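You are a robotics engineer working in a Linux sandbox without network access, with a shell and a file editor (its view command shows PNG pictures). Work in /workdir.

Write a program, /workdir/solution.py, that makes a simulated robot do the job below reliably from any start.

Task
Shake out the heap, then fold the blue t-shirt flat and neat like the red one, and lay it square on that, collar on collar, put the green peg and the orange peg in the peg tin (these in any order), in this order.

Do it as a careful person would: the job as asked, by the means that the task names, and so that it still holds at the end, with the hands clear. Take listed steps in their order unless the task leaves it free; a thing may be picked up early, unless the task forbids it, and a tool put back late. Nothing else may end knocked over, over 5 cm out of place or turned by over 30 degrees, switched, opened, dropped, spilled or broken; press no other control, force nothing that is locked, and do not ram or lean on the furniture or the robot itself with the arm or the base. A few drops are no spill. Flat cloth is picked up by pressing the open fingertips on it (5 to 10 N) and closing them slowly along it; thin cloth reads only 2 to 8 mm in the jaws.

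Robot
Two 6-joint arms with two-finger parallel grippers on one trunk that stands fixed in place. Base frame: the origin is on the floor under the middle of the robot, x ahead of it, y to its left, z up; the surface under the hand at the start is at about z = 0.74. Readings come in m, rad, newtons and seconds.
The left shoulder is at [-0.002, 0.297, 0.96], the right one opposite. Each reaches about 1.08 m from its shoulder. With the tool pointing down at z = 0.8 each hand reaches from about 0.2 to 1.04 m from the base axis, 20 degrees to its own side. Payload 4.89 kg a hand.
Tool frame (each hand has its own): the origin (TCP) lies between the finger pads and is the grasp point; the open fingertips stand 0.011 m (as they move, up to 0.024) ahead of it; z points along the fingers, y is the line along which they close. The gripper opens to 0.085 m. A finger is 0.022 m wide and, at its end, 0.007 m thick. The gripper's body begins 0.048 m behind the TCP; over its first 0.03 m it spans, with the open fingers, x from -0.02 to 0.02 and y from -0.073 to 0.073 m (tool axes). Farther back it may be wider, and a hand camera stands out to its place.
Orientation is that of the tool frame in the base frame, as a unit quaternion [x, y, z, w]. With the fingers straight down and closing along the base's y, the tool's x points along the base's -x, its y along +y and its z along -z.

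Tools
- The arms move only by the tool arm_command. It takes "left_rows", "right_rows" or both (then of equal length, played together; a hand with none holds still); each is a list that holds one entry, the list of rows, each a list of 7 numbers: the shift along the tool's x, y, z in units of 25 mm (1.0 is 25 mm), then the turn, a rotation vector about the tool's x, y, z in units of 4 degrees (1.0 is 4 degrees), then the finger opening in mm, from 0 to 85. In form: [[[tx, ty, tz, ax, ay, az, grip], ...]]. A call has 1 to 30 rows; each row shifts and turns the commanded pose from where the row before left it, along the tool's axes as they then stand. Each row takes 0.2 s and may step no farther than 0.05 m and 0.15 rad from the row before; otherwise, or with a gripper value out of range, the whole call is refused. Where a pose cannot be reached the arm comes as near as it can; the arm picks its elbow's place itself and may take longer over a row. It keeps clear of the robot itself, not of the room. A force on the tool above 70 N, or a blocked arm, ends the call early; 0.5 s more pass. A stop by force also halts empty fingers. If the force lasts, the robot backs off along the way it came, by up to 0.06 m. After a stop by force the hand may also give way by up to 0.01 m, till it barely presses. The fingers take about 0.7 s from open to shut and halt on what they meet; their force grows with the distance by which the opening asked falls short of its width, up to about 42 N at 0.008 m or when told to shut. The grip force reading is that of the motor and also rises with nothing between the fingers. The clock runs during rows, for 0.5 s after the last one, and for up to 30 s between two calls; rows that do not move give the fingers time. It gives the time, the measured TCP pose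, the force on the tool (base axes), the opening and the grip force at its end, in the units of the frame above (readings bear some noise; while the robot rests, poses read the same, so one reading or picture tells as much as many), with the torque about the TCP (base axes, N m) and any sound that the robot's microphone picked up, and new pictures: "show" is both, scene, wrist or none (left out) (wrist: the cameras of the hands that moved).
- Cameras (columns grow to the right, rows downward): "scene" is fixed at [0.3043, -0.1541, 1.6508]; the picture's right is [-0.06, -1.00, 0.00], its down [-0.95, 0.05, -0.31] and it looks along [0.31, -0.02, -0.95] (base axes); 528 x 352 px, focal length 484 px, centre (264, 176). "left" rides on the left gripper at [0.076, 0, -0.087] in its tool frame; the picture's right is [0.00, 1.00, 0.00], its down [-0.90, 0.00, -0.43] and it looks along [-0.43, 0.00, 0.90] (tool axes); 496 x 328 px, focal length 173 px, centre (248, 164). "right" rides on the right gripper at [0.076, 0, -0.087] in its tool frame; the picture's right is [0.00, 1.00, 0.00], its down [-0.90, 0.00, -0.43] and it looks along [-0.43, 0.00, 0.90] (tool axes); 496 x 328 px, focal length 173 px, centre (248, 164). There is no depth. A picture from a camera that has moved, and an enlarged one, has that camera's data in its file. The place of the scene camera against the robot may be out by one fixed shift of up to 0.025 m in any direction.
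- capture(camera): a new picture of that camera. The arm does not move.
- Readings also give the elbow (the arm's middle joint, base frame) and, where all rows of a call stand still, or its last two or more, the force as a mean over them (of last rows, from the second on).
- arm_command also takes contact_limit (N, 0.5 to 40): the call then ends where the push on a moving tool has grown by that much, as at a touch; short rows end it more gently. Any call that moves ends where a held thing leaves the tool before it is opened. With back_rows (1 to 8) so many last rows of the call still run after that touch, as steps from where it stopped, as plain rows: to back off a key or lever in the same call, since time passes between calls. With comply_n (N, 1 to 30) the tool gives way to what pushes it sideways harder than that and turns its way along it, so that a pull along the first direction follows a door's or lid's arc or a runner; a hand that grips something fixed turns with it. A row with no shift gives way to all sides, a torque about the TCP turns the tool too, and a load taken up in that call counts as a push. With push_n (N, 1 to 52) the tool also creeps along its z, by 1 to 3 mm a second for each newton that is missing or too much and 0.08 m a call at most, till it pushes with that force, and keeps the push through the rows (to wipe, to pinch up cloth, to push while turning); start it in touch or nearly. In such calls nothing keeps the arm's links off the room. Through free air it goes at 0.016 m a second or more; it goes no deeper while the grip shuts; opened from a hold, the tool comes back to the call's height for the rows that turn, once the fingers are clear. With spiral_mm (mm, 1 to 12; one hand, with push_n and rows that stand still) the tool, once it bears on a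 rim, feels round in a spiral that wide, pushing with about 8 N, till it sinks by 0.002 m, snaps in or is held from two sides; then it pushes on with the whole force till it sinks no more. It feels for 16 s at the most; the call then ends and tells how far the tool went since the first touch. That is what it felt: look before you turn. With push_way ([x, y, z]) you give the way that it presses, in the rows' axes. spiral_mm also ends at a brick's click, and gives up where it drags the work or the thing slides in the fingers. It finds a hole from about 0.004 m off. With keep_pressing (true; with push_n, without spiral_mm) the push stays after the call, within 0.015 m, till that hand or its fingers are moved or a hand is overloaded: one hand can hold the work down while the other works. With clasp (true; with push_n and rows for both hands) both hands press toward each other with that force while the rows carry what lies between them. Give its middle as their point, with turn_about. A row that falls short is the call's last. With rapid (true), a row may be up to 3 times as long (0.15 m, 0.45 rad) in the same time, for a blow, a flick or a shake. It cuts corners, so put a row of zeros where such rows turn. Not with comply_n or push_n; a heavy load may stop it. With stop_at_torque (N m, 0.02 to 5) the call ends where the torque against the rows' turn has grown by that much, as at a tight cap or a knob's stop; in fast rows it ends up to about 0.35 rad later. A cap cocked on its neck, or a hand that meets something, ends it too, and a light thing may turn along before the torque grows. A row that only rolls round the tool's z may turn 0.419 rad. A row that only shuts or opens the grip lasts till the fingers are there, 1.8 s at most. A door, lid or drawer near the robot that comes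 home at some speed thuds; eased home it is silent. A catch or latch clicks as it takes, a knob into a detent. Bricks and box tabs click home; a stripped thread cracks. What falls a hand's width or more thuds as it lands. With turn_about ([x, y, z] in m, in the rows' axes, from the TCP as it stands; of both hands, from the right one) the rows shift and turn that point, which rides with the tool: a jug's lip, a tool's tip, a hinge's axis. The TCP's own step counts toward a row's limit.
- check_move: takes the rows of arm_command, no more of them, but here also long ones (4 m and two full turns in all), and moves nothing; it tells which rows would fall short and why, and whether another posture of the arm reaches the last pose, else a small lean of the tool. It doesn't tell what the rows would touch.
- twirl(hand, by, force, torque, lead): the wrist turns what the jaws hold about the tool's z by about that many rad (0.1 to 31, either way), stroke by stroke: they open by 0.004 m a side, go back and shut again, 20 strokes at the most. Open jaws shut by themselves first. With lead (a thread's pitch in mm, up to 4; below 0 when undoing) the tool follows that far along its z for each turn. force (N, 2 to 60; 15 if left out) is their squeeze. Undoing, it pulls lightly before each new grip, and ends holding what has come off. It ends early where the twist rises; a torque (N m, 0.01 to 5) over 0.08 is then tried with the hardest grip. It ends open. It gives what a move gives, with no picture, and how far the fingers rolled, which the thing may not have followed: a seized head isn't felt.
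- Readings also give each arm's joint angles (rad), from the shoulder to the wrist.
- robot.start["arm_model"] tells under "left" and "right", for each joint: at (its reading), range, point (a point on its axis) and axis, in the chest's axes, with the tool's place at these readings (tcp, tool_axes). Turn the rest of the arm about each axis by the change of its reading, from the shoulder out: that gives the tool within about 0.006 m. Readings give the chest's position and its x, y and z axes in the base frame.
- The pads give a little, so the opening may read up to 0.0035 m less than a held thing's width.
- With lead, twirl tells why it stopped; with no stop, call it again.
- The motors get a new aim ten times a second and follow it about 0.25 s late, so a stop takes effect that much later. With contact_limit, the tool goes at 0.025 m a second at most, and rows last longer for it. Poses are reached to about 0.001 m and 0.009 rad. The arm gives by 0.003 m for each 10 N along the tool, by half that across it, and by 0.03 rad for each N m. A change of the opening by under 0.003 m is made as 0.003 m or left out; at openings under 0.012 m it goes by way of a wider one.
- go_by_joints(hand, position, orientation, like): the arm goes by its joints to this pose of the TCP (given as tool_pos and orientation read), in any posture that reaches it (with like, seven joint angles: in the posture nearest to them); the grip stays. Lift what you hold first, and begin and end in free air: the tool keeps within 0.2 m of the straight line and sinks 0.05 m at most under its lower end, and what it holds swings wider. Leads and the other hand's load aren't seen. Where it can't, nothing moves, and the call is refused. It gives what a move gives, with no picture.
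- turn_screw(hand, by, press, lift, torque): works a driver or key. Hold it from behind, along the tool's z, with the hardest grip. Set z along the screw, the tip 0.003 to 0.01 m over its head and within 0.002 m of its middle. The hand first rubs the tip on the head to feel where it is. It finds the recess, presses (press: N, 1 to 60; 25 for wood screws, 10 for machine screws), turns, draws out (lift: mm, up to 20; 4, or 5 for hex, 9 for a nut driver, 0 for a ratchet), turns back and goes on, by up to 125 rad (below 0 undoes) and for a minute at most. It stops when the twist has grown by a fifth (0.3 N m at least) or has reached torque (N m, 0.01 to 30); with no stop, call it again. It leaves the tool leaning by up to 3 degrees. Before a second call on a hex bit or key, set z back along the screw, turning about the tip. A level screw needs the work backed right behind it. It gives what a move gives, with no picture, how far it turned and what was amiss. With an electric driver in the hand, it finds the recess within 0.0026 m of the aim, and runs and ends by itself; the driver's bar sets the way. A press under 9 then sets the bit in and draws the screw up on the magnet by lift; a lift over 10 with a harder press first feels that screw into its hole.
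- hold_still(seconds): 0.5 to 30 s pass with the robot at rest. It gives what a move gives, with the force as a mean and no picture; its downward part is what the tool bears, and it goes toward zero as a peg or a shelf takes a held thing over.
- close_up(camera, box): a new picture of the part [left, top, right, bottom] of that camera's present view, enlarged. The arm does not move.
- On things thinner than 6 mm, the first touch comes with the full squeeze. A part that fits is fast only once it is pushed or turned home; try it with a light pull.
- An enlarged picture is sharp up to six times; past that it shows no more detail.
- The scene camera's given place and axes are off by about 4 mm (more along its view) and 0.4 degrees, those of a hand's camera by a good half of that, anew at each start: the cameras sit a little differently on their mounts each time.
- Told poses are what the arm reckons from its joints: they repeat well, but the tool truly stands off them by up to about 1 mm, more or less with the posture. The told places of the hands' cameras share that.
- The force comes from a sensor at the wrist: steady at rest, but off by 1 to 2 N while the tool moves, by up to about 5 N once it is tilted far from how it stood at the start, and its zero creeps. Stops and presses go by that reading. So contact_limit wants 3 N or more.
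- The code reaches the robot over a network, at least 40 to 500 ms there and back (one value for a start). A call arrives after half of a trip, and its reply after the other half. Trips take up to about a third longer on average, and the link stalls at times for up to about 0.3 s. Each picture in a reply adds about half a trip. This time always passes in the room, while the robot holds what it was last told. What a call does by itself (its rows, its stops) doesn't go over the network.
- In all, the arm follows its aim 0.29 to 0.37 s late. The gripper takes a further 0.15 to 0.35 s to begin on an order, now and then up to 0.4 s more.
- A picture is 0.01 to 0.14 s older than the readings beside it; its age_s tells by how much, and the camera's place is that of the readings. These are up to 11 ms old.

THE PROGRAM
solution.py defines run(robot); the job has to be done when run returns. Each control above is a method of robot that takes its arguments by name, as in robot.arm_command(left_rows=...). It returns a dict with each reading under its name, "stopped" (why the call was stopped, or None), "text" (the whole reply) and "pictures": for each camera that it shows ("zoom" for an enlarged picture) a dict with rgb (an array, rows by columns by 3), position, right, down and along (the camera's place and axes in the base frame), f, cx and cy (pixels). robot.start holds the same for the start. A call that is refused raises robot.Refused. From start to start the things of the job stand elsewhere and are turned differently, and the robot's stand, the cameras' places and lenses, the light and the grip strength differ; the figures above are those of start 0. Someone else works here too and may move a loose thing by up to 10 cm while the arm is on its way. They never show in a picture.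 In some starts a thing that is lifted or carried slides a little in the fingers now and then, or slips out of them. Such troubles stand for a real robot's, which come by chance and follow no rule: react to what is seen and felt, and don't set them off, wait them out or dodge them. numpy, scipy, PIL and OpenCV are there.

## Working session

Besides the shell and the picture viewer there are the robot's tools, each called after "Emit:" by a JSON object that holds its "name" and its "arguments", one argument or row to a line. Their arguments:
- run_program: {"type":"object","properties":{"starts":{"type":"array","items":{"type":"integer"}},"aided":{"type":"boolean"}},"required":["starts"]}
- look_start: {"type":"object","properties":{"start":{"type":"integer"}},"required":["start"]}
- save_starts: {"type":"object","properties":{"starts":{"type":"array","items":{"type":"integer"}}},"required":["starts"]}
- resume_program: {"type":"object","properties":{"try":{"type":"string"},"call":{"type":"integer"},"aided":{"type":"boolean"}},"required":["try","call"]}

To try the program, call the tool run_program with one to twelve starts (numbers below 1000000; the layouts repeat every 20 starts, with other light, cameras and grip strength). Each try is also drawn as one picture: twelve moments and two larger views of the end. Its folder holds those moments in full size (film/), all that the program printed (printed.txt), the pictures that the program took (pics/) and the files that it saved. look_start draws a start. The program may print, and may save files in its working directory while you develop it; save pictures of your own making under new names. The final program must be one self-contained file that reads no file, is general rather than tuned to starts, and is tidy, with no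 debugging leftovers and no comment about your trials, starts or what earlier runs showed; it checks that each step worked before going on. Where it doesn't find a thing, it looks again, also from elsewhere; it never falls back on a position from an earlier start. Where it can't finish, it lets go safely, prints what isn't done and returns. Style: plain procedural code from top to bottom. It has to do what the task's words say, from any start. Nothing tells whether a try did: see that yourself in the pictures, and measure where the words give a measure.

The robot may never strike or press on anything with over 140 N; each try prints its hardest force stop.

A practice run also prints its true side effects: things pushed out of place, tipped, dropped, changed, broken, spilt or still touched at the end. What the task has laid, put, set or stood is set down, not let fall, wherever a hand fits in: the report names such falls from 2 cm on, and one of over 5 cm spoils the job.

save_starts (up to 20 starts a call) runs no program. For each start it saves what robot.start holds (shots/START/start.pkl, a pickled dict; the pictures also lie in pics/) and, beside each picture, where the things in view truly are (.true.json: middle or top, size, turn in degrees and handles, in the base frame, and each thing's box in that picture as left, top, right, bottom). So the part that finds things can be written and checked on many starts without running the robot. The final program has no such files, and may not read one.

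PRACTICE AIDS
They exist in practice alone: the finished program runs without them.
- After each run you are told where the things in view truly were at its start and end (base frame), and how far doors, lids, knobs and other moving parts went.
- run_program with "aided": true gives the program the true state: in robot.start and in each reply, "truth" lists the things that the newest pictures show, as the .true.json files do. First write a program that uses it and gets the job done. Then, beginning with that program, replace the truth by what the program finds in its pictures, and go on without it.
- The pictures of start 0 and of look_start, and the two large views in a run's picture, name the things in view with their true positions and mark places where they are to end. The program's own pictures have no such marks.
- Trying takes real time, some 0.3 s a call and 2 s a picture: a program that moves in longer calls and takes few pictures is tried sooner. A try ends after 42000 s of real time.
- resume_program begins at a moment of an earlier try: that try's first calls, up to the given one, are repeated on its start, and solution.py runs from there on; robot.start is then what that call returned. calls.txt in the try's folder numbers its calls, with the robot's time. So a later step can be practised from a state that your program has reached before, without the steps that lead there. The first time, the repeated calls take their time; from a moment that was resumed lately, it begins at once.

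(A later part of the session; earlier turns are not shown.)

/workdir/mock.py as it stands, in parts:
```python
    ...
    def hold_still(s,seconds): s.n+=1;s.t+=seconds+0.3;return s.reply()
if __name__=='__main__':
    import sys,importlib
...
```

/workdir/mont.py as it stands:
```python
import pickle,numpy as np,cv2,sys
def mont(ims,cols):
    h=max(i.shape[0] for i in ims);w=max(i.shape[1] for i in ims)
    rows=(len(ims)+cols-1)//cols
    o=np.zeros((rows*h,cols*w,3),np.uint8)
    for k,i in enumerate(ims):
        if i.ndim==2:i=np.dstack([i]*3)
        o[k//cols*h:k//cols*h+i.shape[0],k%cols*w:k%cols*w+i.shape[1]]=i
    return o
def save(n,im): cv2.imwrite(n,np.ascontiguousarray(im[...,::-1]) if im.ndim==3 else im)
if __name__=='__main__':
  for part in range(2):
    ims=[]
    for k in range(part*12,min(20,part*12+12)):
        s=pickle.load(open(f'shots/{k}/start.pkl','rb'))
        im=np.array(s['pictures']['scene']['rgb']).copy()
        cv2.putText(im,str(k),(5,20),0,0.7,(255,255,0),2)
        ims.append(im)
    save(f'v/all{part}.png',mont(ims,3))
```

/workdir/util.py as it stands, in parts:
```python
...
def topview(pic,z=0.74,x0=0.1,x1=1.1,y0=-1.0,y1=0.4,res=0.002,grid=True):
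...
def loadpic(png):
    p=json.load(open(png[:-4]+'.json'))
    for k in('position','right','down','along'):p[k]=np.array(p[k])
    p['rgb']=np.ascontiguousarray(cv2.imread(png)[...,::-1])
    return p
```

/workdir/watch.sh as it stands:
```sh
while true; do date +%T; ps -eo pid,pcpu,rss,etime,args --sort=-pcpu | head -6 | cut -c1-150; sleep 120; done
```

Emit:
{"name": "run_program", "arguments": {
  "starts": [3,10,11,1],
  "aided": true
}}

```text
start 3: the program ran to its end; ended at 33 s after 10 calls; force stops 0; side effects: child tee is still touched; picture: runs/003_start3/film.png
truly, at the start (base frame, m): blue t-shirt middle [0.477, -0.331, 0.773], its own corners (two of the hem, then the upper outer ends) [[0.549, -0.324, 0.741], [0.49, -0.336, 0.741], [0.424, -0.235, 0.741], [0.521, -0.412, 0.741]], the middle of its top edge [0.404, -0.327, 0.742], 19% lying open; green peg middle [0.57, 0.001, 0.748], turned 0.0 degrees; peg tin top [0.555, 0.135, 0.744], turned -90.0 degrees; orange peg middle [0.555, 0.047, 0.748], turned 8.0 degrees; blue rag middle [0.617, 0.342, 0.841], its own corners [[0.73, 0.253, 0.841], [0.708, 0.449, 0.841], [0.511, 0.428, 0.841], [0.533, 0.232, 0.841]], 100% lying open; peg tin middle [0.555, 0.135, 0.757], turned -90.0 degrees; bean jug middle [0.804, 0.328, 0.896], turned -70.0 degrees; folded red t-shirt middle [0.363, 0.067, 0.771], turned -89.0 degrees; wicker basket middle [0.764, 0.033, 0.77], turned -95.0 degrees; spice mill leaflet middle [0.37, 0.425, 0.84], turned -90.0 degrees; folded cream t-shirt middle [0.373, 0.07, 0.75], turned -92.0 degrees; coffee tray leaflet middle [0.849, -0.335, 0.873], turned -90.0 degrees
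truly, at the end (base frame, m): blue t-shirt middle [0.468, -0.406, 0.763], its own corners (two of the hem, then the upper outer ends) [[0.451, -0.334, 0.742], [0.433, -0.338, 0.782], [0.498, -0.594, 0.771], [0.465, -0.248, 0.741]], the middle of its top edge [0.539, -0.409, 0.742], 30% lying open; green peg middle [0.57, 0.001, 0.748], turned 0.0 degrees; peg tin top [0.555, 0.135, 0.744], turned -90.0 degrees; orange peg middle [0.555, 0.047, 0.748], turned 8.0 degrees; drip filter middle [0.52, -0.713, 0.823], turned -90.0 degrees; enamel cup middle [0.511, -0.71, 0.775], turned 160.0 degrees; filter lid middle [0.52, -0.713, 0.855], turned -90.0 degrees; walnut tray middle [0.415, -0.765, 0.749], turned -90.0 degrees; sugar lid middle [0.52, -0.817, 0.794], turned -90.0 degrees; sugar pot middle [0.52, -0.817, 0.767], turned -90.0 degrees; checked napkin middle [0.736, -0.773, 0.76], its own corners [[0.742, -0.65, 0.753], [0.733, -0.755, 0.74], [0.694, -0.888, 0.741], [0.784, -0.757, 0.756]], 24% lying open; blue rag middle [0.617, 0.342, 0.841], its own corners [[0.73, 0.253, 0.841], [0.708, 0.449, 0.841], [0.511, 0.428, 0.841], [0.533, 0.232, 0.841]], 100% lying open; spice mill leaflet middle [0.37, 0.425, 0.84], turned -90.0 degrees; peg tin middle [0.555, 0.135, 0.757], turned -90.0 degrees; bean jug middle [0.804, 0.328, 0.896], turned -70.0 degrees; folded red t-shirt middle [0.363, 0.067, 0.771], turned -89.0 degrees
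variant 1 [ 0.485 -0.325  0.   ]
 t=3.9 l:[0.485 0.225 1.15 ] F[0.4 1.2 1.6] o=85.3 r:[ 0.424 -0.259  0.9  ] F[-0.2 -1.   0.4] o=40.0   [1413]
 t=5.7 l:[0.485 0.225 1.15 ] F[-0.7  1.3  2. ] o=85.3 r:[ 0.426 -0.259  0.771] F[0.  0.  0.4] o=40.0   [1432]
pinch t=14.3 l:[0.485 0.225 1.15 ] F[-0.5  1.2  2.3] o=85.3 r:[ 0.426 -0.259  0.767] F[ 0.9 -0.8  6.2] o=6.5   [1724]
 t=18.9 l:[0.485 0.225 1.15 ] F[-0.3  1.2  1.9] o=85.3 r:[ 0.487 -0.328  1.417] F[ 0.  -1.9 -2.1] o=4.0   [1826]
    left {'centre': [0.502, -0.334, 1.166], 'top_z': 1.417, 'own_corners': [[0.47, -0.384, 0.973], [0.494, -0.299, 1.11], [0.516, -0.326, 1.405], [0.491, -0.306, 0.965]], 'lies_open': 0.11, 'neck': [0.576, -0.359, 1.185]}
shake2 t=22.9 l:[0.485 0.225 1.15 ] F[-0.1  1.   2. ] o=85.3 r:[ 0.487 -0.328  1.416] F[ 0.5 -1.8 -2. ] o=4.0   [1896]
    left {'centre': [0.5, -0.329, 1.163], 'top_z': 1.417, 'own_corners': [[0.456, -0.362, 0.954], [0.492, -0.29, 1.109], [0.517, -0.327, 1.404], [0.488, -0.293, 0.96]], 'lies_open': 0.11, 'neck': [0.578, -0.361, 1.183]}
shake t=26.3 l:[0.485 0.225 1.15 ] F[-0.1  0.9  1.9] o=85.3 r:[ 0.488 -0.328  1.417] F[ 0.  -1.6 -2.2] o=4.0   [1957]
    left {'centre': [0.496, -0.323, 1.163], 'top_z': 1.417, 'own_corners': [[0.456, -0.36, 0.951], [0.479, -0.283, 1.111], [0.517, -0.326, 1.404], [0.479, -0.284, 0.96]], 'lies_open': 0.11, 'neck': [0.585, -0.334, 1.184]}
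 t=32.0 l:[0.485 0.226 1.15 ] F[-0.9  1.2  2.1] o=85.3 r:[ 0.486 -0.596  0.8  ] F[-0.3  0.2  0.5] o=4.0   [2067]
       {'centre': [0.468, -0.406, 0.763], 'top_z': 0.801, 'own_corners': [[0.451, -0.334, 0.742], [0.433, -0.338, 0.782], [0.498, -0.594, 0.771], [0.465, -0.248, 0.741]], 'lies_open': 0.3, 'neck': [0.539, -0.409, 0.742]}

start 10: the program ran to its end; ended at 26 s after 7 calls; force stops 0; side effects: child tee is still touched; picture: runs/003_start10/film.png
truly, at the start (base frame, m): blue t-shirt middle [0.483, -0.269, 0.773], its own corners (two of the hem, then the upper outer ends) [[0.411, -0.276, 0.741], [0.47, -0.264, 0.741], [0.536, -0.365, 0.741], [0.439, -0.188, 0.741]], the middle of its top edge [0.556, -0.273, 0.742], 19% lying open; green peg middle [0.545, 0.051, 0.748], turned -10.0 degrees; peg tin top [0.555, 0.185, 0.744], turned -90.0 degrees; orange peg middle [0.555, 0.097, 0.748], turned 8.0 degrees; peg tin middle [0.555, 0.185, 0.757], turned -90.0 degrees; blue rag middle [0.617, 0.392, 0.841], its own corners [[0.73, 0.303, 0.841], [0.708, 0.499, 0.841], [0.511, 0.478, 0.841], [0.533, 0.282, 0.841]], 100% lying open; coffee tray leaflet middle [0.849, -0.285, 0.873], turned -90.0 degrees; filter lid middle [0.52, -0.663, 0.855], turned -90.0 degrees; folded red t-shirt middle [0.351, 0.117, 0.771], turned -87.0 degrees; wicker basket middle [0.727, 0.118, 0.77], turned -86.0 degrees; folded cream t-shirt middle [0.361, 0.123, 0.75], turned -90.0 degrees; drip filter middle [0.52, -0.663, 0.823], turned -90.0 degrees; bean jug middle [0.804, 0.378, 0.896], turned -70.0 degrees; enamel cup middle [0.511, -0.66, 0.775], turned 160.0 degrees
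truly, at the end (base frame, m): blue t-shirt middle [0.321, -0.259, 0.759], its own corners (two of the hem, then the upper outer ends) [[0.47, -0.12, 0.749], [0.475, -0.405, 0.746], [0.274, -0.481, 0.767], [0.281, -0.065, 0.776]], the middle of its top edge [0.329, -0.259, 0.746], 51% lying open; green peg middle [0.545, 0.051, 0.748], turned -10.0 degrees; peg tin top [0.555, 0.185, 0.744], turned -90.0 degrees; orange peg middle [0.555, 0.097, 0.748], turned 8.0 degrees; folded red t-shirt middle [0.351, 0.117, 0.771], turned -87.0 degrees; folded cream t-shirt middle [0.361, 0.123, 0.75], turned -90.0 degrees; walnut tray middle [0.415, -0.715, 0.749], turned -90.0 degrees; drip filter middle [0.52, -0.663, 0.823], turned -90.0 degrees; enamel cup middle [0.511, -0.66, 0.775], turned 160.0 degrees; filter lid middle [0.52, -0.663, 0.855], turned -90.0 degrees; sugar lid middle [0.52, -0.767, 0.794], turned -90.0 degrees; sugar pot middle [0.52, -0.767, 0.767], turned -90.0 degrees; peg tin middle [0.555, 0.185, 0.757], turned -90.0 degrees
variant 2 [ 0.481 -0.275  0.   ]
 t=4.0 l:[ 0.448 -0.194  0.771] F[ 0.5 -0.6 -0.8] o=40.0 r:[ 0.535 -0.341  0.771] F[ 0.2 -0.2  0.7] o=40.0   [1430]
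pinch t=12.9 l:[ 0.448 -0.196  0.769] F[ 1.2 -1.4  7.2] o=8.0 r:[ 0.535 -0.341  0.767] F[-0.9 -0.3  7.3] o=5.5   [1803]
 t=16.1 l:[ 0.483 -0.107  1.246] F[ 2.8 -3.3 -1.1] o=7.6 r:[ 0.483 -0.447  1.247] F[1.2 0.6 0.7] o=5.3   [1881]
       {'centre': [0.477, -0.258, 1.138], 'top_z': 1.255, 'own_corners': [[0.483, -0.114, 0.983], [0.456, -0.388, 0.95], [0.473, -0.435, 1.22], [0.481, -0.117, 1.224]], 'lies_open': 0.16, 'neck': [0.484, -0.257, 1.104]}
shake2 t=18.1 l:[ 0.482 -0.108  1.247] F[ 2.3 -3.5 -2.3] o=7.6 r:[ 0.482 -0.447  1.248] F[0.6 0.9 1.3] o=5.3   [1921]
       {'centre': [0.478, -0.26, 1.137], 'top_z': 1.256, 'own_corners': [[0.477, -0.114, 0.979], [0.479, -0.395, 0.948], [0.473, -0.435, 1.221], [0.48, -0.118, 1.226]], 'lies_open': 0.16, 'neck': [0.478, -0.256, 1.102]}
 t=19.3 l:[ 0.482 -0.065  1.249] F[ 2.8 -5.5 -1.4] o=7.6 r:[ 0.481 -0.485  1.249] F[1.4 2.6 1. ] o=5.3   [1949]
       {'centre': [0.476, -0.257, 1.16], 'top_z': 1.258, 'own_corners': [[0.456, -0.128, 0.979], [0.469, -0.403, 0.976], [0.472, -0.472, 1.222], [0.48, -0.075, 1.227]], 'lies_open': 0.14, 'neck': [0.48, -0.253, 1.136]}
shake t=21.7 l:[ 0.481 -0.065  1.248] F[ 2.2 -5.1 -1.7] o=7.6 r:[ 0.48  -0.485  1.249] F[0.7 2.6 1.3] o=5.3   [1999]
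       {'centre': [0.501, -0.256, 1.163], 'top_z': 1.259, 'own_corners': [[0.562, -0.112, 0.994], [0.562, -0.405, 0.99], [0.472, -0.471, 1.221], [0.479, -0.075, 1.226]], 'lies_open': 0.27, 'neck': [0.502, -0.253, 1.137]}
 t=25.7 l:[ 0.282 -0.065  0.8  ] F[ 2.4 -5.2 -0.6] o=7.6 r:[ 0.282 -0.484  0.8  ] F[0.7 3.9 0.6] o=5.3   [2080]
       {'centre': [0.321, -0.259, 0.759], 'top_z': 0.806, 'own_corners': [[0.47, -0.12, 0.749], [0.475, -0.405, 0.746], [0.274, -0.481, 0.767], [0.281, -0.065, 0.776]], 'lies_open': 0.51, 'neck': [0.329, -0.259, 0.746]}

start 11: the program ran to its end; ended at 29 s after 7 calls; force stops 0; side effects: child tee is still touched; picture: runs/003_start11/film.png
truly, at the start (base frame, m): blue t-shirt middle [0.477, -0.331, 0.773], its own corners (two of the hem, then the upper outer ends) [[0.549, -0.324, 0.741], [0.49, -0.336, 0.741], [0.424, -0.235, 0.741], [0.521, -0.412, 0.741]], the middle of its top edge [0.404, -0.327, 0.742], 19% lying open; green peg middle [0.562, -0.013, 0.748], turned -17.0 degrees; peg tin top [0.555, 0.135, 0.744], turned -90.0 degrees; orange peg middle [0.566, 0.045, 0.748], turned 21.0 degrees; coffee tray leaflet middle [0.849, -0.335, 0.873], turned -90.0 degrees; peg tin middle [0.555, 0.135, 0.757], turned -90.0 degrees; blue rag middle [0.617, 0.342, 0.841], its own corners [[0.73, 0.253, 0.841], [0.708, 0.449, 0.841], [0.511, 0.428, 0.841], [0.533, 0.232, 0.841]], 100% lying open; folded red t-shirt middle [0.358, 0.083, 0.771], turned -87.0 degrees; folded cream t-shirt middle [0.369, 0.088, 0.75], turned -90.0 degrees; wicker basket middle [0.756, 0.04, 0.77], turned -97.0 degrees; bean jug middle [0.804, 0.328, 0.896], turned -70.0 degrees; drip filter middle [0.52, -0.713, 0.823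], turned -90.0 degrees; spice mill leaflet middle [0.37, 0.425, 0.84], turned -90.0 degrees; enamel cup middle [0.511, -0.71, 0.775], turned 160.0 degrees; carton leaflet middle [1.056, -0.385, 0.873], turned 90.0 degrees
truly, at the end (base frame, m): blue t-shirt middle [0.346, -0.335, 0.76], its own corners (two of the hem, then the upper outer ends) [[0.508, -0.456, 0.745], [0.497, -0.185, 0.742], [0.293, -0.113, 0.771], [0.288, -0.531, 0.772]], the middle of its top edge [0.356, -0.344, 0.742], 55% lying open; green peg middle [0.562, -0.013, 0.748], turned -17.0 degrees; peg tin top [0.555, 0.135, 0.744], turned -90.0 degrees; orange peg middle [0.566, 0.045, 0.748], turned 21.0 degrees; folded red t-shirt middle [0.358, 0.083, 0.771], turned -87.0 degrees; folded cream t-shirt middle [0.369, 0.088, 0.75], turned -90.0 degrees; walnut tray middle [0.415, -0.765, 0.749], turned -90.0 degrees; enamel cup middle [0.511, -0.71, 0.775], turned 160.0 degrees; drip filter middle [0.52, -0.713, 0.823], turned -90.0 degrees; peg tin middle [0.555, 0.135, 0.757], turned -90.0 degrees
variant 3 [ 0.485 -0.325  0.   ]
 t=4.0 l:[ 0.425 -0.259  0.771] F[-0.6  1.1  0.1] o=40.0 r:[ 0.511 -0.407  0.771] F[-0.2 -0.5  0.7] o=40.0   [1431]
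pinch t=12.4 l:[ 0.425 -0.259  0.768] F[-0.2 -0.4  7.2] o=4.0 r:[ 0.512 -0.406  0.769] F[-0.9 -0.1  7.7] o=8.4   [1791]
 t=16.0 l:[ 0.487 -0.158  1.247] F[-1.1  0.4  1. ] o=3.6 r:[ 0.483 -0.495  1.247] F[-0.2 -0.3 -0.5] o=8.0   [1883]
       {'centre': [0.487, -0.343, 1.14], 'top_z': 1.255, 'own_corners': [[0.493, -0.487, 0.98], [0.49, -0.209, 0.958], [0.496, -0.17, 1.22], [0.485, -0.481, 1.223]], 'lies_open': 0.16, 'neck': [0.475, -0.346, 1.103]}
shake2 t=19.5 l:[ 0.487 -0.158  1.245] F[-0.3  1.6  1.2] o=3.6 r:[ 0.483 -0.496  1.246] F[ 0.  -0.4 -0.6] o=8.0   [1957]
       {'centre': [0.486, -0.342, 1.135], 'top_z': 1.254, 'own_corners': [[0.524, -0.484, 0.974], [0.5, -0.201, 0.953], [0.497, -0.17, 1.218], [0.485, -0.482, 1.223]], 'lies_open': 0.17, 'neck': [0.481, -0.351, 1.099]}
 t=20.9 l:[ 0.485 -0.116  1.25 ] F[-1. -2.  2.] o=3.6 r:[ 0.485 -0.535  1.25 ] F[-0.1  2.4 -0.8] o=8.0   [1990]
       {'centre': [0.489, -0.339, 1.162], 'top_z': 1.258, 'own_corners': [[0.502, -0.464, 0.98], [0.497, -0.189, 0.982], [0.494, -0.128, 1.223], [0.487, -0.521, 1.227]], 'lies_open': 0.15, 'neck': [0.488, -0.347, 1.135]}
shake t=23.8 l:[ 0.485 -0.116  1.249] F[-0.8 -1.5  1.5] o=3.6 r:[ 0.484 -0.535  1.249] F[-0.3  1.6 -0.8] o=8.0   [2055]
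       {'centre': [0.512, -0.339, 1.167], 'top_z': 1.258, 'own_corners': [[0.597, -0.467, 0.997], [0.607, -0.187, 1.012], [0.494, -0.128, 1.222], [0.486, -0.522, 1.226]], 'lies_open': 0.37, 'neck': [0.494, -0.348, 1.136]}
 t=28.2 l:[ 0.284 -0.113  0.801] F[-0.4 -3.6  0.7] o=3.6 r:[ 0.286 -0.534  0.799] F[ 0.4  3.8 -0.3] o=8.0   [2155]
       {'centre': [0.346, -0.335, 0.76], 'top_z': 0.802, 'own_corners': [[0.508, -0.456, 0.745], [0.497, -0.185, 0.742], [0.294, -0.113, 0.771], [0.288, -0.531, 0.772]], 'lies_open': 0.55, 'neck': [0.356, -0.344, 0.742]}

start 1: the program ran to its end; ended at 28 s after 9 calls; force stops 0; side effects: none; picture: runs/003_start1/film.png
truly, at the start (base frame, m): blue t-shirt middle [0.483, -0.319, 0.773], its own corners (two of the hem, then the upper outer ends) [[0.411, -0.326, 0.741], [0.47, -0.314, 0.741], [0.536, -0.415, 0.741], [0.439, -0.238, 0.741]], the middle of its top edge [0.556, -0.323, 0.742], 19% lying open; green peg middle [0.579, -0.01, 0.748], turned -17.0 degrees; peg tin top [0.555, 0.135, 0.744], turned -90.0 degrees; orange peg middle [0.564, 0.035, 0.748], turned 3.0 degrees; blue rag middle [0.617, 0.342, 0.841], its own corners [[0.73, 0.253, 0.841], [0.708, 0.449, 0.841], [0.511, 0.428, 0.841], [0.533, 0.232, 0.841]], 100% lying open; peg tin middle [0.555, 0.135, 0.757], turned -90.0 degrees; bean jug middle [0.804, 0.328, 0.896], turned -70.0 degrees; folded red t-shirt middle [0.35, 0.056, 0.771], turned -91.0 degrees; folded cream t-shirt middle [0.36, 0.058, 0.75], turned -94.0 degrees; spice mill leaflet middle [0.37, 0.425, 0.84], turned -90.0 degrees; wicker basket middle [0.768, 0.052, 0.77], turned -105.0 degrees; coffee tray leaflet middle [0.849, -0.335, 0.873], turned -90.0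 degrees; filter lid middle [0.52, -0.713, 0.855], turned -90.0 degrees
truly, at the end (base frame, m): blue t-shirt middle [0.483, -0.319, 0.771], its own corners (two of the hem, then the upper outer ends) [[0.411, -0.326, 0.741], [0.47, -0.314, 0.741], [0.536, -0.415, 0.741], [0.439, -0.238, 0.741]], the middle of its top edge [0.556, -0.323, 0.742], 19% lying open; green peg middle [0.579, -0.01, 0.748], turned -17.0 degrees; peg tin top [0.555, 0.135, 0.744], turned -90.0 degrees; orange peg middle [0.564, 0.035, 0.748], turned 3.0 degrees; blue rag middle [0.617, 0.342, 0.841], its own corners [[0.73, 0.253, 0.841], [0.708, 0.449, 0.841], [0.511, 0.428, 0.841], [0.533, 0.232, 0.841]], 100% lying open; spice mill leaflet middle [0.37, 0.425, 0.84], turned -90.0 degrees; peg tin middle [0.555, 0.135, 0.757], turned -90.0 degrees; bean jug middle [0.804, 0.328, 0.896], turned -70.0 degrees; folded red t-shirt middle [0.35, 0.056, 0.771], turned -91.0 degrees; folded cream t-shirt middle [0.36, 0.058, 0.75], turned -94.0 degrees
variant 4 [ 0.481 -0.325  0.   ]
 t=3.8 l:[0.481 0.225 1.15 ] F[-0.5 -1.3 -3.1] o=85.3 r:[ 0.483 -0.319  0.9  ] F[ 0.3 -0.1  0.1] o=40.1   [1412]
 t=5.0 l:[0.481 0.225 1.15 ] F[-0.4 -1.3 -3.1] o=85.3 r:[ 0.483 -0.319  0.835] F[0.  0.2 0.5] o=40.1   [1425]
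 t=17.8 l:[0.481 0.225 1.15 ] F[-0.4 -1.5 -2.8] o=85.3 r:[ 0.482 -0.319  0.835] F[ 0.1 -0.1  0.6] o=0.0   [1749]
 t=20.8 l:[0.481 0.225 1.15 ] F[-0.5 -1.1 -3.1] o=85.3 r:[ 0.482 -0.326  1.3  ] F[-0.1 -0.7 -1.7] o=0.0   [1785]
    left {'centre': [0.483, -0.319, 0.771], 'top_z': 0.831, 'own_corners': [[0.411, -0.326, 0.741], [0.47, -0.314, 0.741], [0.536, -0.415, 0.741], [0.439, -0.238, 0.741]], 'lies_open': 0.19, 'neck': [0.556, -0.323, 0.742]}
shake2 t=24.4 l:[0.481 0.225 1.15 ] F[-0.4 -1.4 -2.8] o=85.3 r:[ 0.482 -0.326  1.298] F[-0.3 -0.8 -1.4] o=0.0   [1800]
    left {'centre': [0.483, -0.319, 0.771], 'top_z': 0.831, 'own_corners': [[0.411, -0.326, 0.741], [0.47, -0.314, 0.741], [0.536, -0.415, 0.741], [0.439, -0.238, 0.741]], 'lies_open': 0.19, 'neck': [0.556, -0.323, 0.742]}
shake t=27.2 l:[0.481 0.225 1.15 ] F[-0.3 -1.  -2.9] o=85.3 r:[ 0.482 -0.325  1.299] F[ 0.4 -0.6 -1.3] o=0.0   [1809]
    left {'centre': [0.483, -0.319, 0.771], 'top_z': 0.831, 'own_corners': [[0.411, -0.326, 0.741], [0.47, -0.314, 0.741], [0.536, -0.415, 0.741], [0.439, -0.238, 0.741]], 'lies_open': 0.19, 'neck': [0.556, -0.323, 0.742]}
```

```bash
cd /workdir; pkill -f watch.sh; head -30 watch.log; for d in runs/00[3-9]*; do echo $d; cat $d/printed.txt; done
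```

```text
20:55:11
  PID %CPU   RSS     ELAPSED COMMAND
    1  0.2 10812       33:33 /process_api --firecracker-init --addr 0.0.0.0:2024 --max-ws-buffer-size 32768 --block-local-connections --log-vsock-port
 1100  0.1     0       02:40 [kdamond.0]
   35  0.0     0       33:33 [kworker/u8:1-events_unbound]
 1046  0.0     0       15:17 [kworker/1:1-events]
20:57:11
  PID %CPU   RSS     ELAPSED COMMAND
 1288 50.0  3940       00:00 ps -eo pid,pcpu,rss,etime,args --sort=-pcpu
20:59:11
  PID %CPU   RSS     ELAPSED COMMAND
 1293  100  3964       00:00 ps -eo pid,pcpu,rss,etime,args --sort=-pcpu
21:01:11
  PID %CPU   RSS     ELAPSED COMMAND
 1299 50.0  3988       00:00 ps -eo pid,pcpu,rss,etime,args --sort=-pcpu
21:03:11
  PID %CPU   RSS     ELAPSED COMMAND
runs/003_start1
variant 4 [ 0.481 -0.325  0.   ]
 t=3.8 l:[0.481 0.225 1.15 ] F[-0.5 -1.3 -3.1] o=85.3 r:[ 0.483 -0.319  0.9  ] F[ 0.3 -0.1  0.1] o=40.1   [1412]
 t=5.0 l:[0.481 0.225 1.15 ] F[-0.4 -1.3 -3.1] o=85.3 r:[ 0.483 -0.319  0.835] F[0.  0.2 0.5] o=40.1   [1425]
 t=17.8 l:[0.481 0.225 1.15 ] F[-0.4 -1.5 -2.8] o=85.3 r:[ 0.482 -0.319  0.835] F[ 0.1 -0.1  0.6] o=0.0   [1749]
 t=20.8 l:[0.481 0.225 1.15 ] F[-0.5 -1.1 -3.1] o=85.3 r:[ 0.482 -0.326  1.3  ] F[-0.1 -0.7 -1.7] o=0.0   [1785]
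    left {'centre': [0.483, -0.319, 0.771], 'top_z': 0.831, 'own_corners': [[0.411, -0.326, 0.741], [0.47, -0.314, 0.741], [0.536, -0.415, 0.741], [0.439, -0.238, 0.741]], 'lies_open': 0.19, 'neck': [0.556, -0.323, 0.742]}
shake2 t=24.4 l:[0.481 0.225 1.15 ] F[-0.4 -1.4 -2.8] o=85.3 r:[ 0.482 -0.326  1.298] F[-0.3 -0.8 -1.4] o=0.0   [1800]
    left {'centre': [0.483, -0.319, 0.771], 'top_z': 0.831, 'own_corners': [[0.411, -0.326, 0.741], [0.47, -0.314, 0.741], [0.536, -0.415, 0.741], [0.439, -0.238, 0.741]], 'lies_open': 0.19, 'neck': [0.556, -0.323, 0.742]}
shake t=27.2 l:[0.481 0.225 1.15 ] F[-0.3 -1.  -2.9] o=85.3 r:[ 0.482 -0.325  1.299] F[ 0.4 -0.6 -1.3] o=0.0   [1809]
    left {'centre': [0.483, -0.319, 0.771], 'top_z': 0.831, 'own_corners': [[0.411, -0.326, 0.741], [0.47, -0.314, 0.741], [0.536, -0.415, 0.741], [0.439, -0.238, 0.741]], 'lies_open': 0.19, 'neck': [0.556, -0.323, 0.742]}
runs/003_start10
variant 2 [ 0.481 -0.275  0.   ]
 t=4.0 l:[ 0.448 -0.194  0.771] F[ 0.5 -0.6 -0.8] o=40.0 r:[ 0.535 -0.341  0.771] F[ 0.2 -0.2  0.7] o=40.0   [1430]
pinch t=12.9 l:[ 0.448 -0.196  0.769] F[ 1.2 -1.4  7.2] o=8.0 r:[ 0.535 -0.341  0.767] F[-0.9 -0.3  7.3] o=5.5   [1803]
 t=16.1 l:[ 0.483 -0.107  1.246] F[ 2.8 -3.3 -1.1] o=7.6 r:[ 0.483 -0.447  1.247] F[1.2 0.6 0.7] o=5.3   [1881]
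       {'centre': [0.477, -0.258, 1.138], 'top_z': 1.255, 'own_corners': [[0.483, -0.114, 0.983], [0.456, -0.388, 0.95], [0.473, -0.435, 1.22], [0.481, -0.117, 1.224]], 'lies_open': 0.16, 'neck': [0.484, -0.257, 1.104]}
shake2 t=18.1 l:[ 0.482 -0.108  1.247] F[ 2.3 -3.5 -2.3] o=7.6 r:[ 0.482 -0.447  1.248] F[0.6 0.9 1.3] o=5.3   [1921]
       {'centre': [0.478, -0.26, 1.137], 'top_z': 1.256, 'own_corners': [[0.477, -0.114, 0.979], [0.479, -0.395, 0.948], [0.473, -0.435, 1.221], [0.48, -0.118, 1.226]], 'lies_open': 0.16, 'neck': [0.478, -0.256, 1.102]}
 t=19.3 l:[ 0.482 -0.065  1.249] F[ 2.8 -5.5 -1.4] o=7.6 r:[ 0.481 -0.485  1.249] F[1.4 2.6 1. ] o=5.3   [1949]
       {'centre': [0.476, -0.257, 1.16], 'top_z': 1.258, 'own_corners': [[0.456, -0.128, 0.979], [0.469, -0.403, 0.976], [0.472, -0.472, 1.222], [0.48, -0.075, 1.227]], 'lies_open': 0.14, 'neck': [0.48, -0.253, 1.136]}
shake t=21.7 l:[ 0.481 -0.065  1.248] F[ 2.2 -5.1 -1.7] o=7.6 r:[ 0.48  -0.485  1.249] F[0.7 2.6 1.3] o=5.3   [1999]
       {'centre': [0.501, -0.256, 1.163], 'top_z': 1.259, 'own_corners': [[0.562, -0.112, 0.994], [0.562, -0.405, 0.99], [0.472, -0.471, 1.221], [0.479, -0.075, 1.226]], 'lies_open': 0.27, 'neck': [0.502, -0.253, 1.137]}
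 t=25.7 l:[ 0.282 -0.065  0.8  ] F[ 2.4 -5.2 -0.6] o=7.6 r:[ 0.282 -0.484  0.8  ] F[0.7 3.9 0.6] o=5.3   [2080]
       {'centre': [0.321, -0.259, 0.759], 'top_z': 0.806, 'own_corners': [[0.47, -0.12, 0.749], [0.475, -0.405, 0.746], [0.274, -0.481, 0.767], [0.281, -0.065, 0.776]], 'lies_open': 0.51, 'neck': [0.329, -0.259, 0.746]}
runs/003_start11
variant 3 [ 0.485 -0.325  0.   ]
 t=4.0 l:[ 0.425 -0.259  0.771] F[-0.6  1.1  0.1] o=40.0 r:[ 0.511 -0.407  0.771] F[-0.2 -0.5  0.7] o=40.0   [1431]
pinch t=12.4 l:[ 0.425 -0.259  0.768] F[-0.2 -0.4  7.2] o=4.0 r:[ 0.512 -0.406  0.769] F[-0.9 -0.1  7.7] o=8.4   [1791]
 t=16.0 l:[ 0.487 -0.158  1.247] F[-1.1  0.4  1. ] o=3.6 r:[ 0.483 -0.495  1.247] F[-0.2 -0.3 -0.5] o=8.0   [1883]
       {'centre': [0.487, -0.343, 1.14], 'top_z': 1.255, 'own_corners': [[0.493, -0.487, 0.98], [0.49, -0.209, 0.958], [0.496, -0.17, 1.22], [0.485, -0.481, 1.223]], 'lies_open': 0.16, 'neck': [0.475, -0.346, 1.103]}
shake2 t=19.5 l:[ 0.487 -0.158  1.245] F[-0.3  1.6  1.2] o=3.6 r:[ 0.483 -0.496  1.246] F[ 0.  -0.4 -0.6] o=8.0   [1957]
       {'centre': [0.486, -0.342, 1.135], 'top_z': 1.254, 'own_corners': [[0.524, -0.484, 0.974], [0.5, -0.201, 0.953], [0.497, -0.17, 1.218], [0.485, -0.482, 1.223]], 'lies_open': 0.17, 'neck': [0.481, -0.351, 1.099]}
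 t=20.9 l:[ 0.485 -0.116  1.25 ] F[-1. -2.  2.] o=3.6 r:[ 0.485 -0.535  1.25 ] F[-0.1  2.4 -0.8] o=8.0   [1990]
       {'centre': [0.489, -0.339, 1.162], 'top_z': 1.258, 'own_corners': [[0.502, -0.464, 0.98], [0.497, -0.189, 0.982], [0.494, -0.128, 1.223], [0.487, -0.521, 1.227]], 'lies_open': 0.15, 'neck': [0.488, -0.347, 1.135]}
shake t=23.8 l:[ 0.485 -0.116  1.249] F[-0.8 -1.5  1.5] o=3.6 r:[ 0.484 -0.535  1.249] F[-0.3  1.6 -0.8] o=8.0   [2055]
       {'centre': [0.512, -0.339, 1.167], 'top_z': 1.258, 'own_corners': [[0.597, -0.467, 0.997], [0.607, -0.187, 1.012], [0.494, -0.128, 1.222], [0.486, -0.522, 1.226]], 'lies_open': 0.37, 'neck': [0.494, -0.348, 1.136]}
 t=28.2 l:[ 0.284 -0.113  0.801] F[-0.4 -3.6  0.7] o=3.6 r:[ 0.286 -0.534  0.799] F[ 0.4  3.8 -0.3] o=8.0   [2155]
       {'centre': [0.346, -0.335, 0.76], 'top_z': 0.802, 'own_corners': [[0.508, -0.456, 0.745], [0.497, -0.185, 0.742], [0.294, -0.113, 0.771], [0.288, -0.531, 0.772]], 'lies_open': 0.55, 'neck': [0.356, -0.344, 0.742]}
runs/003_start3
variant 1 [ 0.485 -0.325  0.   ]
 t=3.9 l:[0.485 0.225 1.15 ] F[0.4 1.2 1.6] o=85.3 r:[ 0.424 -0.259  0.9  ] F[-0.2 -1.   0.4] o=40.0   [1413]
 t=5.7 l:[0.485 0.225 1.15 ] F[-0.7  1.3  2. ] o=85.3 r:[ 0.426 -0.259  0.771] F[0.  0.  0.4] o=40.0   [1432]
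pinch t=14.3 l:[0.485 0.225 1.15 ] F[-0.5  1.2  2.3] o=85.3 r:[ 0.426 -0.259  0.767] F[ 0.9 -0.8  6.2] o=6.5   [1724]
 t=18.9 l:[0.485 0.225 1.15 ] F[-0.3  1.2  1.9] o=85.3 r:[ 0.487 -0.328  1.417] F[ 0.  -1.9 -2.1] o=4.0   [1826]
    left {'centre': [0.502, -0.334, 1.166], 'top_z': 1.417, 'own_corners': [[0.47, -0.384, 0.973], [0.494, -0.299, 1.11], [0.516, -0.326, 1.405], [0.491, -0.306, 0.965]], 'lies_open': 0.11, 'neck': [0.576, -0.359, 1.185]}
shake2 t=22.9 l:[0.485 0.225 1.15 ] F[-0.1  1.   2. ] o=85.3 r:[ 0.487 -0.328  1.416] F[ 0.5 -1.8 -2. ] o=4.0   [1896]
    left {'centre': [0.5, -0.329, 1.163], 'top_z': 1.417, 'own_corners': [[0.456, -0.362, 0.954], [0.492, -0.29, 1.109], [0.517, -0.327, 1.404], [0.488, -0.293, 0.96]], 'lies_open': 0.11, 'neck': [0.578, -0.361, 1.183]}
shake t=26.3 l:[0.485 0.225 1.15 ] F[-0.1  0.9  1.9] o=85.3 r:[ 0.488 -0.328  1.417] F[ 0.  -1.6 -2.2] o=4.0   [1957]
    left {'centre': [0.496, -0.323, 1.163], 'top_z': 1.417, 'own_corners': [[0.456, -0.36, 0.951], [0.479, -0.283, 1.111], [0.517, -0.326, 1.404], [0.479, -0.284, 0.96]], 'lies_open': 0.11, 'neck': [0.585, -0.334, 1.184]}
 t=32.0 l:[0.485 0.226 1.15 ] F[-0.9  1.2  2.1] o=85.3 r:[ 0.486 -0.596  0.8  ] F[-0.3  0.2  0.5] o=4.0   [2067]
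       {'centre': [0.468, -0.406, 0.763], 'top_z': 0.801, 'own_corners': [[0.451, -0.334, 0.742], [0.433, -0.338, 0.782], [0.498, -0.594, 0.771], [0.465, -0.248, 0.741]], 'lies_open': 0.3, 'neck': [0.539, -0.409, 0.742]}
```

```bash
cd /workdir; cat > sheet.py <<'E'
import sys,glob,os
from util import *
def sheet(files,cols=3,scale=1.0,out='v/a.png'):
    ims=[]
    for f in files:
        im=np.ascontiguousarray(cv2.imread(f)[...,::-1])
        if scale!=1:im=cv2.resize(im,None,fx=scale,fy=scale,interpolation=cv2.INTER_CUBIC if scale>1 else cv2.INTER_AREA)
        im=im[:int(352*scale),:int(528*scale)] if 'pics' in f else im
        cv2.putText(im,f.split('/')[1][4:]+' '+os.path.basename(f)[:-4],(4,14),0,0.45,(255,255,0),1)
        ims.append(im)
    save(out,mont(ims,cols))
if __name__=='__main__':
    a=sys.argv[1:];fs=[]
    for g in a[2:]:fs+=sorted(glob.glob(g))
    fs=[f for f in fs if f.endswith('png') and '/000_' not in f]
    print(len(fs));sheet(fs,int(a[0]),float(a[1]))
E
ls runs/003_start11/pics/*.png runs/003_start10/pics/*.png runs/003_start3/pics/*.png | xargs -n1 basename | tr '\n' ' '; python3 sheet.py 4 0.9 'runs/003_start11/pics/*'
```

```text
000_left.png 000_right.png 000_scene.png 001_left.png 001_right.png 002_left.png 002_right.png 004_left.png 004_right.png 004_scene.png 005_scene.png 006_left.png 006_right.png 006_scene.png 007_scene.png 008_left.png 008_right.png 008_scene.png 000_left.png 000_right.png 000_scene.png 001_left.png 001_right.png 002_left.png 002_right.png 004_left.png 004_right.png 004_scene.png 005_scene.png 006_left.png 006_right.png 006_scene.png 007_scene.png 008_left.png 008_right.png 008_scene.png 000_left.png 000_right.png 000_scene.png 002_right.png 004_right.png 007_left.png 010_left.png 012_left.png 013_right.png 013_scene.png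 15
```

View /workdir/v/a.png

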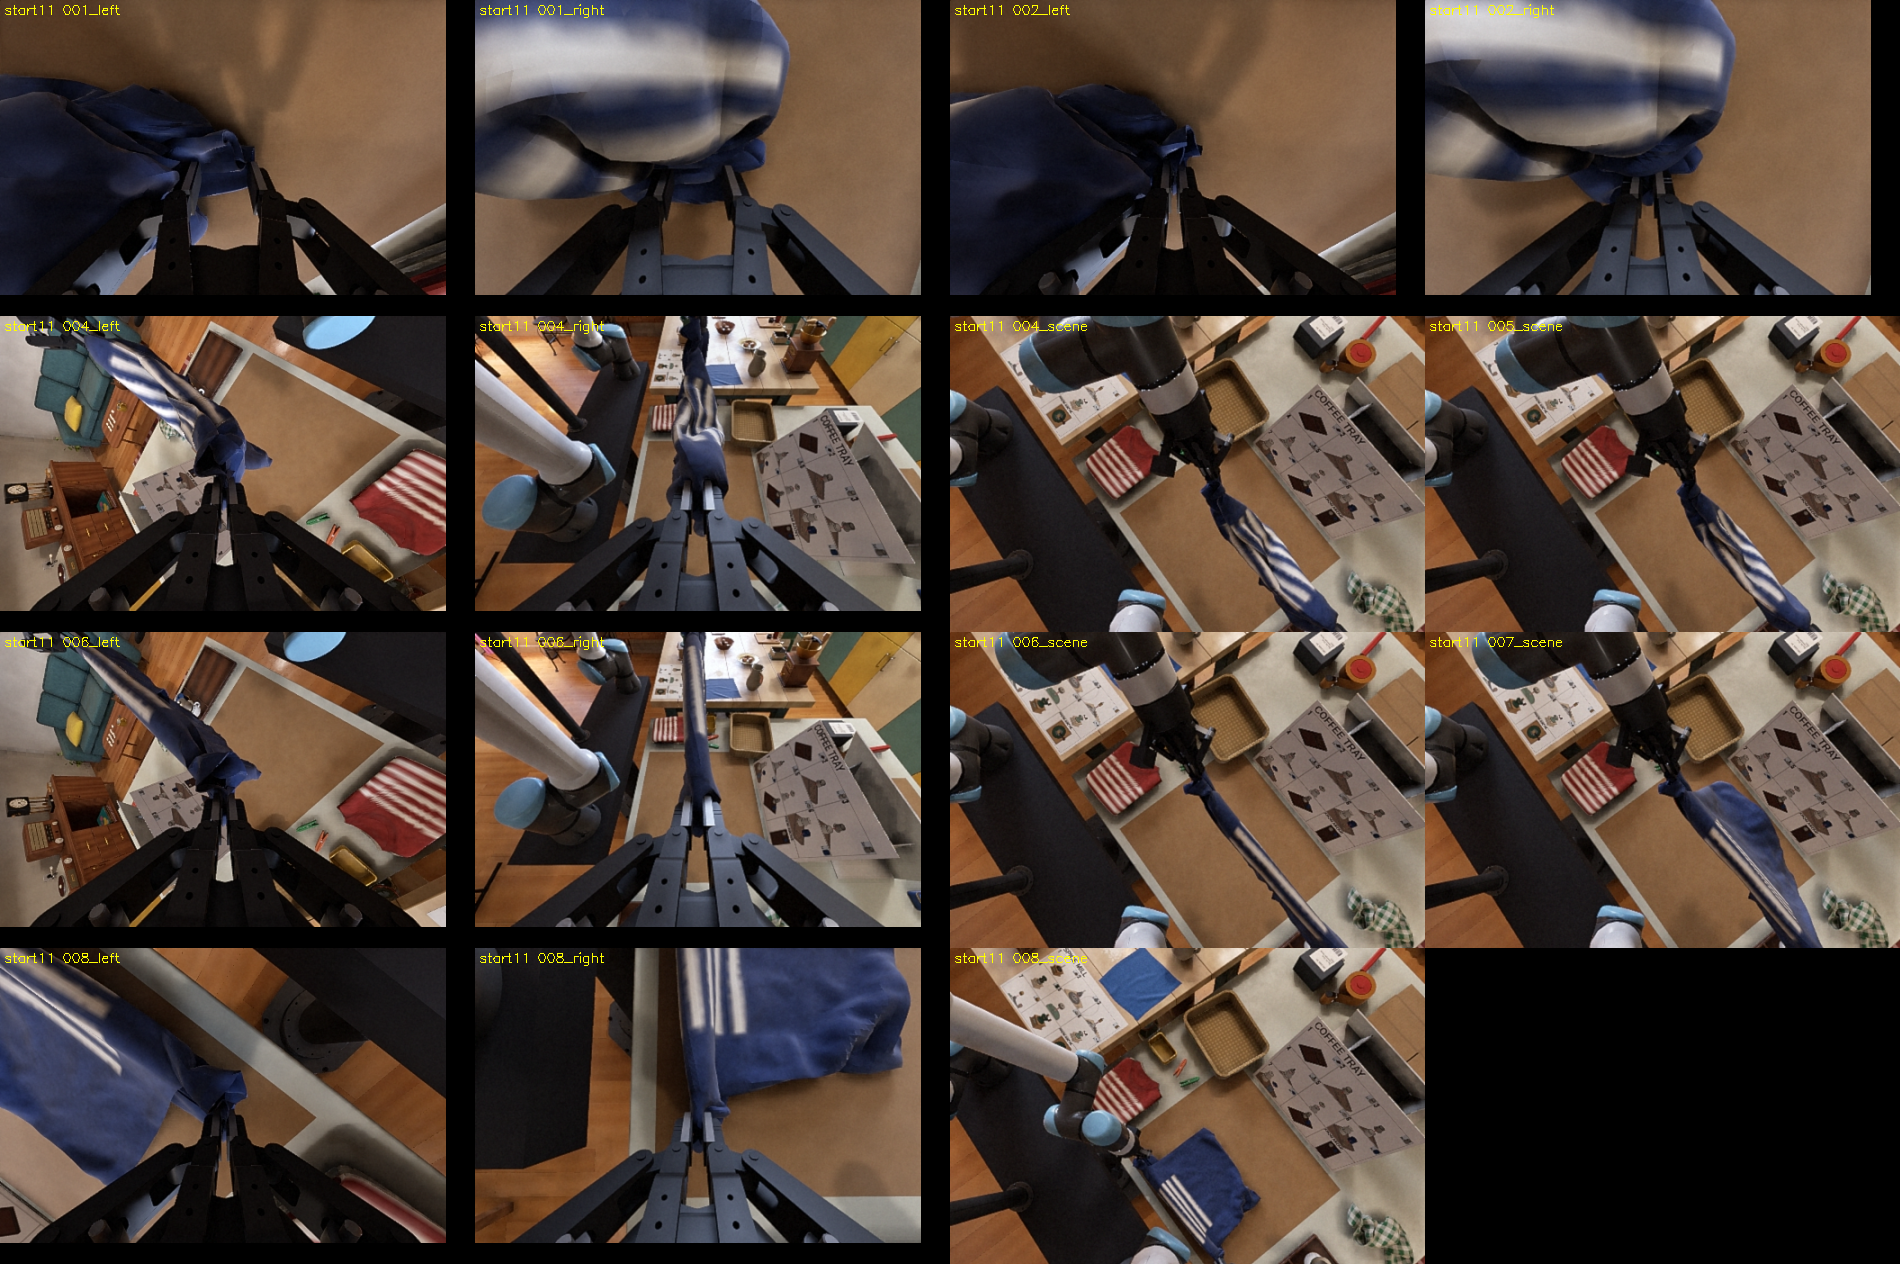

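```bash
cd /workdir; python3 - <<'E'
from sheet import *
a='runs/003_start3/pics/';b='runs/003_start10/pics/'
ims=[]
for n in('007_left','010_left','012_left'):
    im=loadpic(a+n+'.png')['rgb'][20:300,130:370];ims.append(cv2.resize(im,None,fx=1.8,fy=1.8,interpolation=cv2.INTER_CUBIC))
kw=dict(x0=0.17,x1=0.77,y0=-0.65,y1=-0.02,res=0.0012)
ims+=[topview(loadpic(a+'013_scene.png'),**kw),topview(loadpic(b+'008_scene.png'),**kw),topview(loadpic('runs/003_start11/pics/008_scene.png'),**kw)]
save('v/a.png',mont(ims,3))
E
```

```text
(no output)
```

View /workdir/v/a.png

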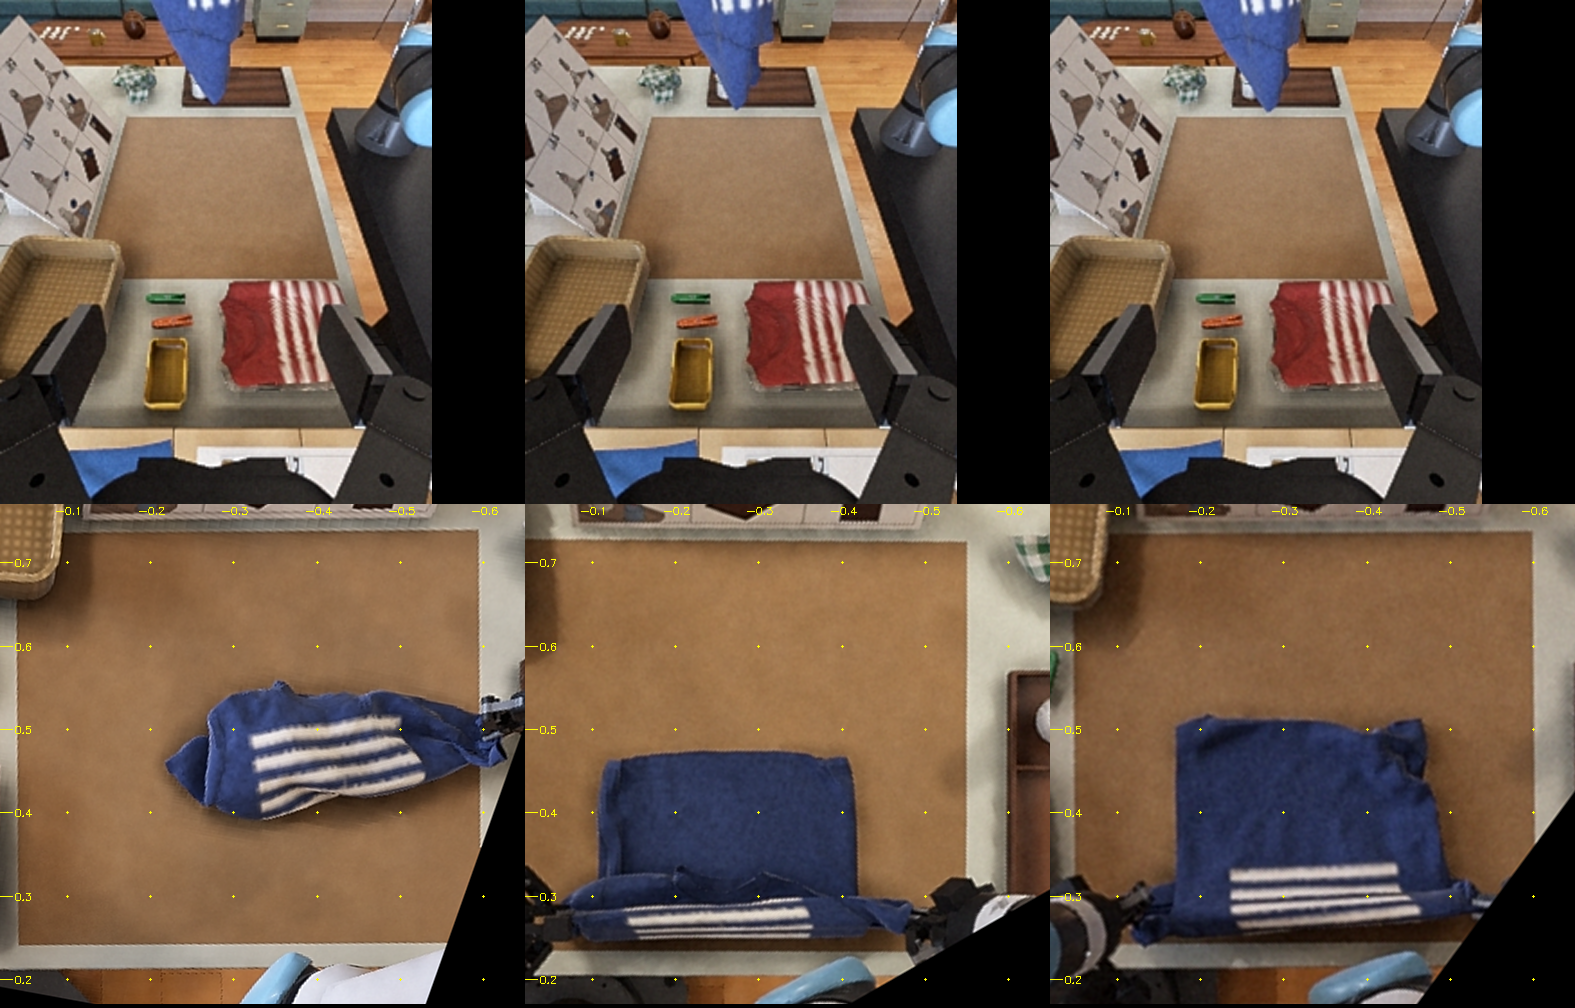

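Emit:
{"name": "save_starts", "arguments": {
  "starts": [30,50,70,90,110,130,150,170,190,210,23,43]
}}

```text
shots/30: start.pkl, pics/000_scene.true.json, pics/000_right.true.json, pics/000_left.true.json
shots/50: start.pkl, pics/000_scene.true.json, pics/000_right.true.json, pics/000_left.true.json
shots/70: start.pkl, pics/000_scene.true.json, pics/000_right.true.json, pics/000_left.true.json
shots/90: start.pkl, pics/000_scene.true.json, pics/000_right.true.json, pics/000_left.true.json
shots/110: start.pkl, pics/000_scene.true.json, pics/000_right.true.json, pics/000_left.true.json
shots/130: start.pkl, pics/000_scene.true.json, pics/000_right.true.json, pics/000_left.true.json
shots/150: start.pkl, pics/000_scene.true.json, pics/000_right.true.json, pics/000_left.true.json
shots/170: start.pkl, pics/000_scene.true.json, pics/000_right.true.json, pics/000_left.true.json
shots/190: start.pkl, pics/000_scene.true.json, pics/000_right.true.json, pics/000_left.true.json
shots/210: start.pkl, pics/000_scene.true.json, pics/000_right.true.json, pics/000_left.true.json
shots/23: start.pkl, pics/000_scene.true.json, pics/000_right.true.json, pics/000_left.true.json
shots/43: start.pkl, pics/000_scene.true.json, pics/000_right.true.json, pics/000_left.true.json
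```

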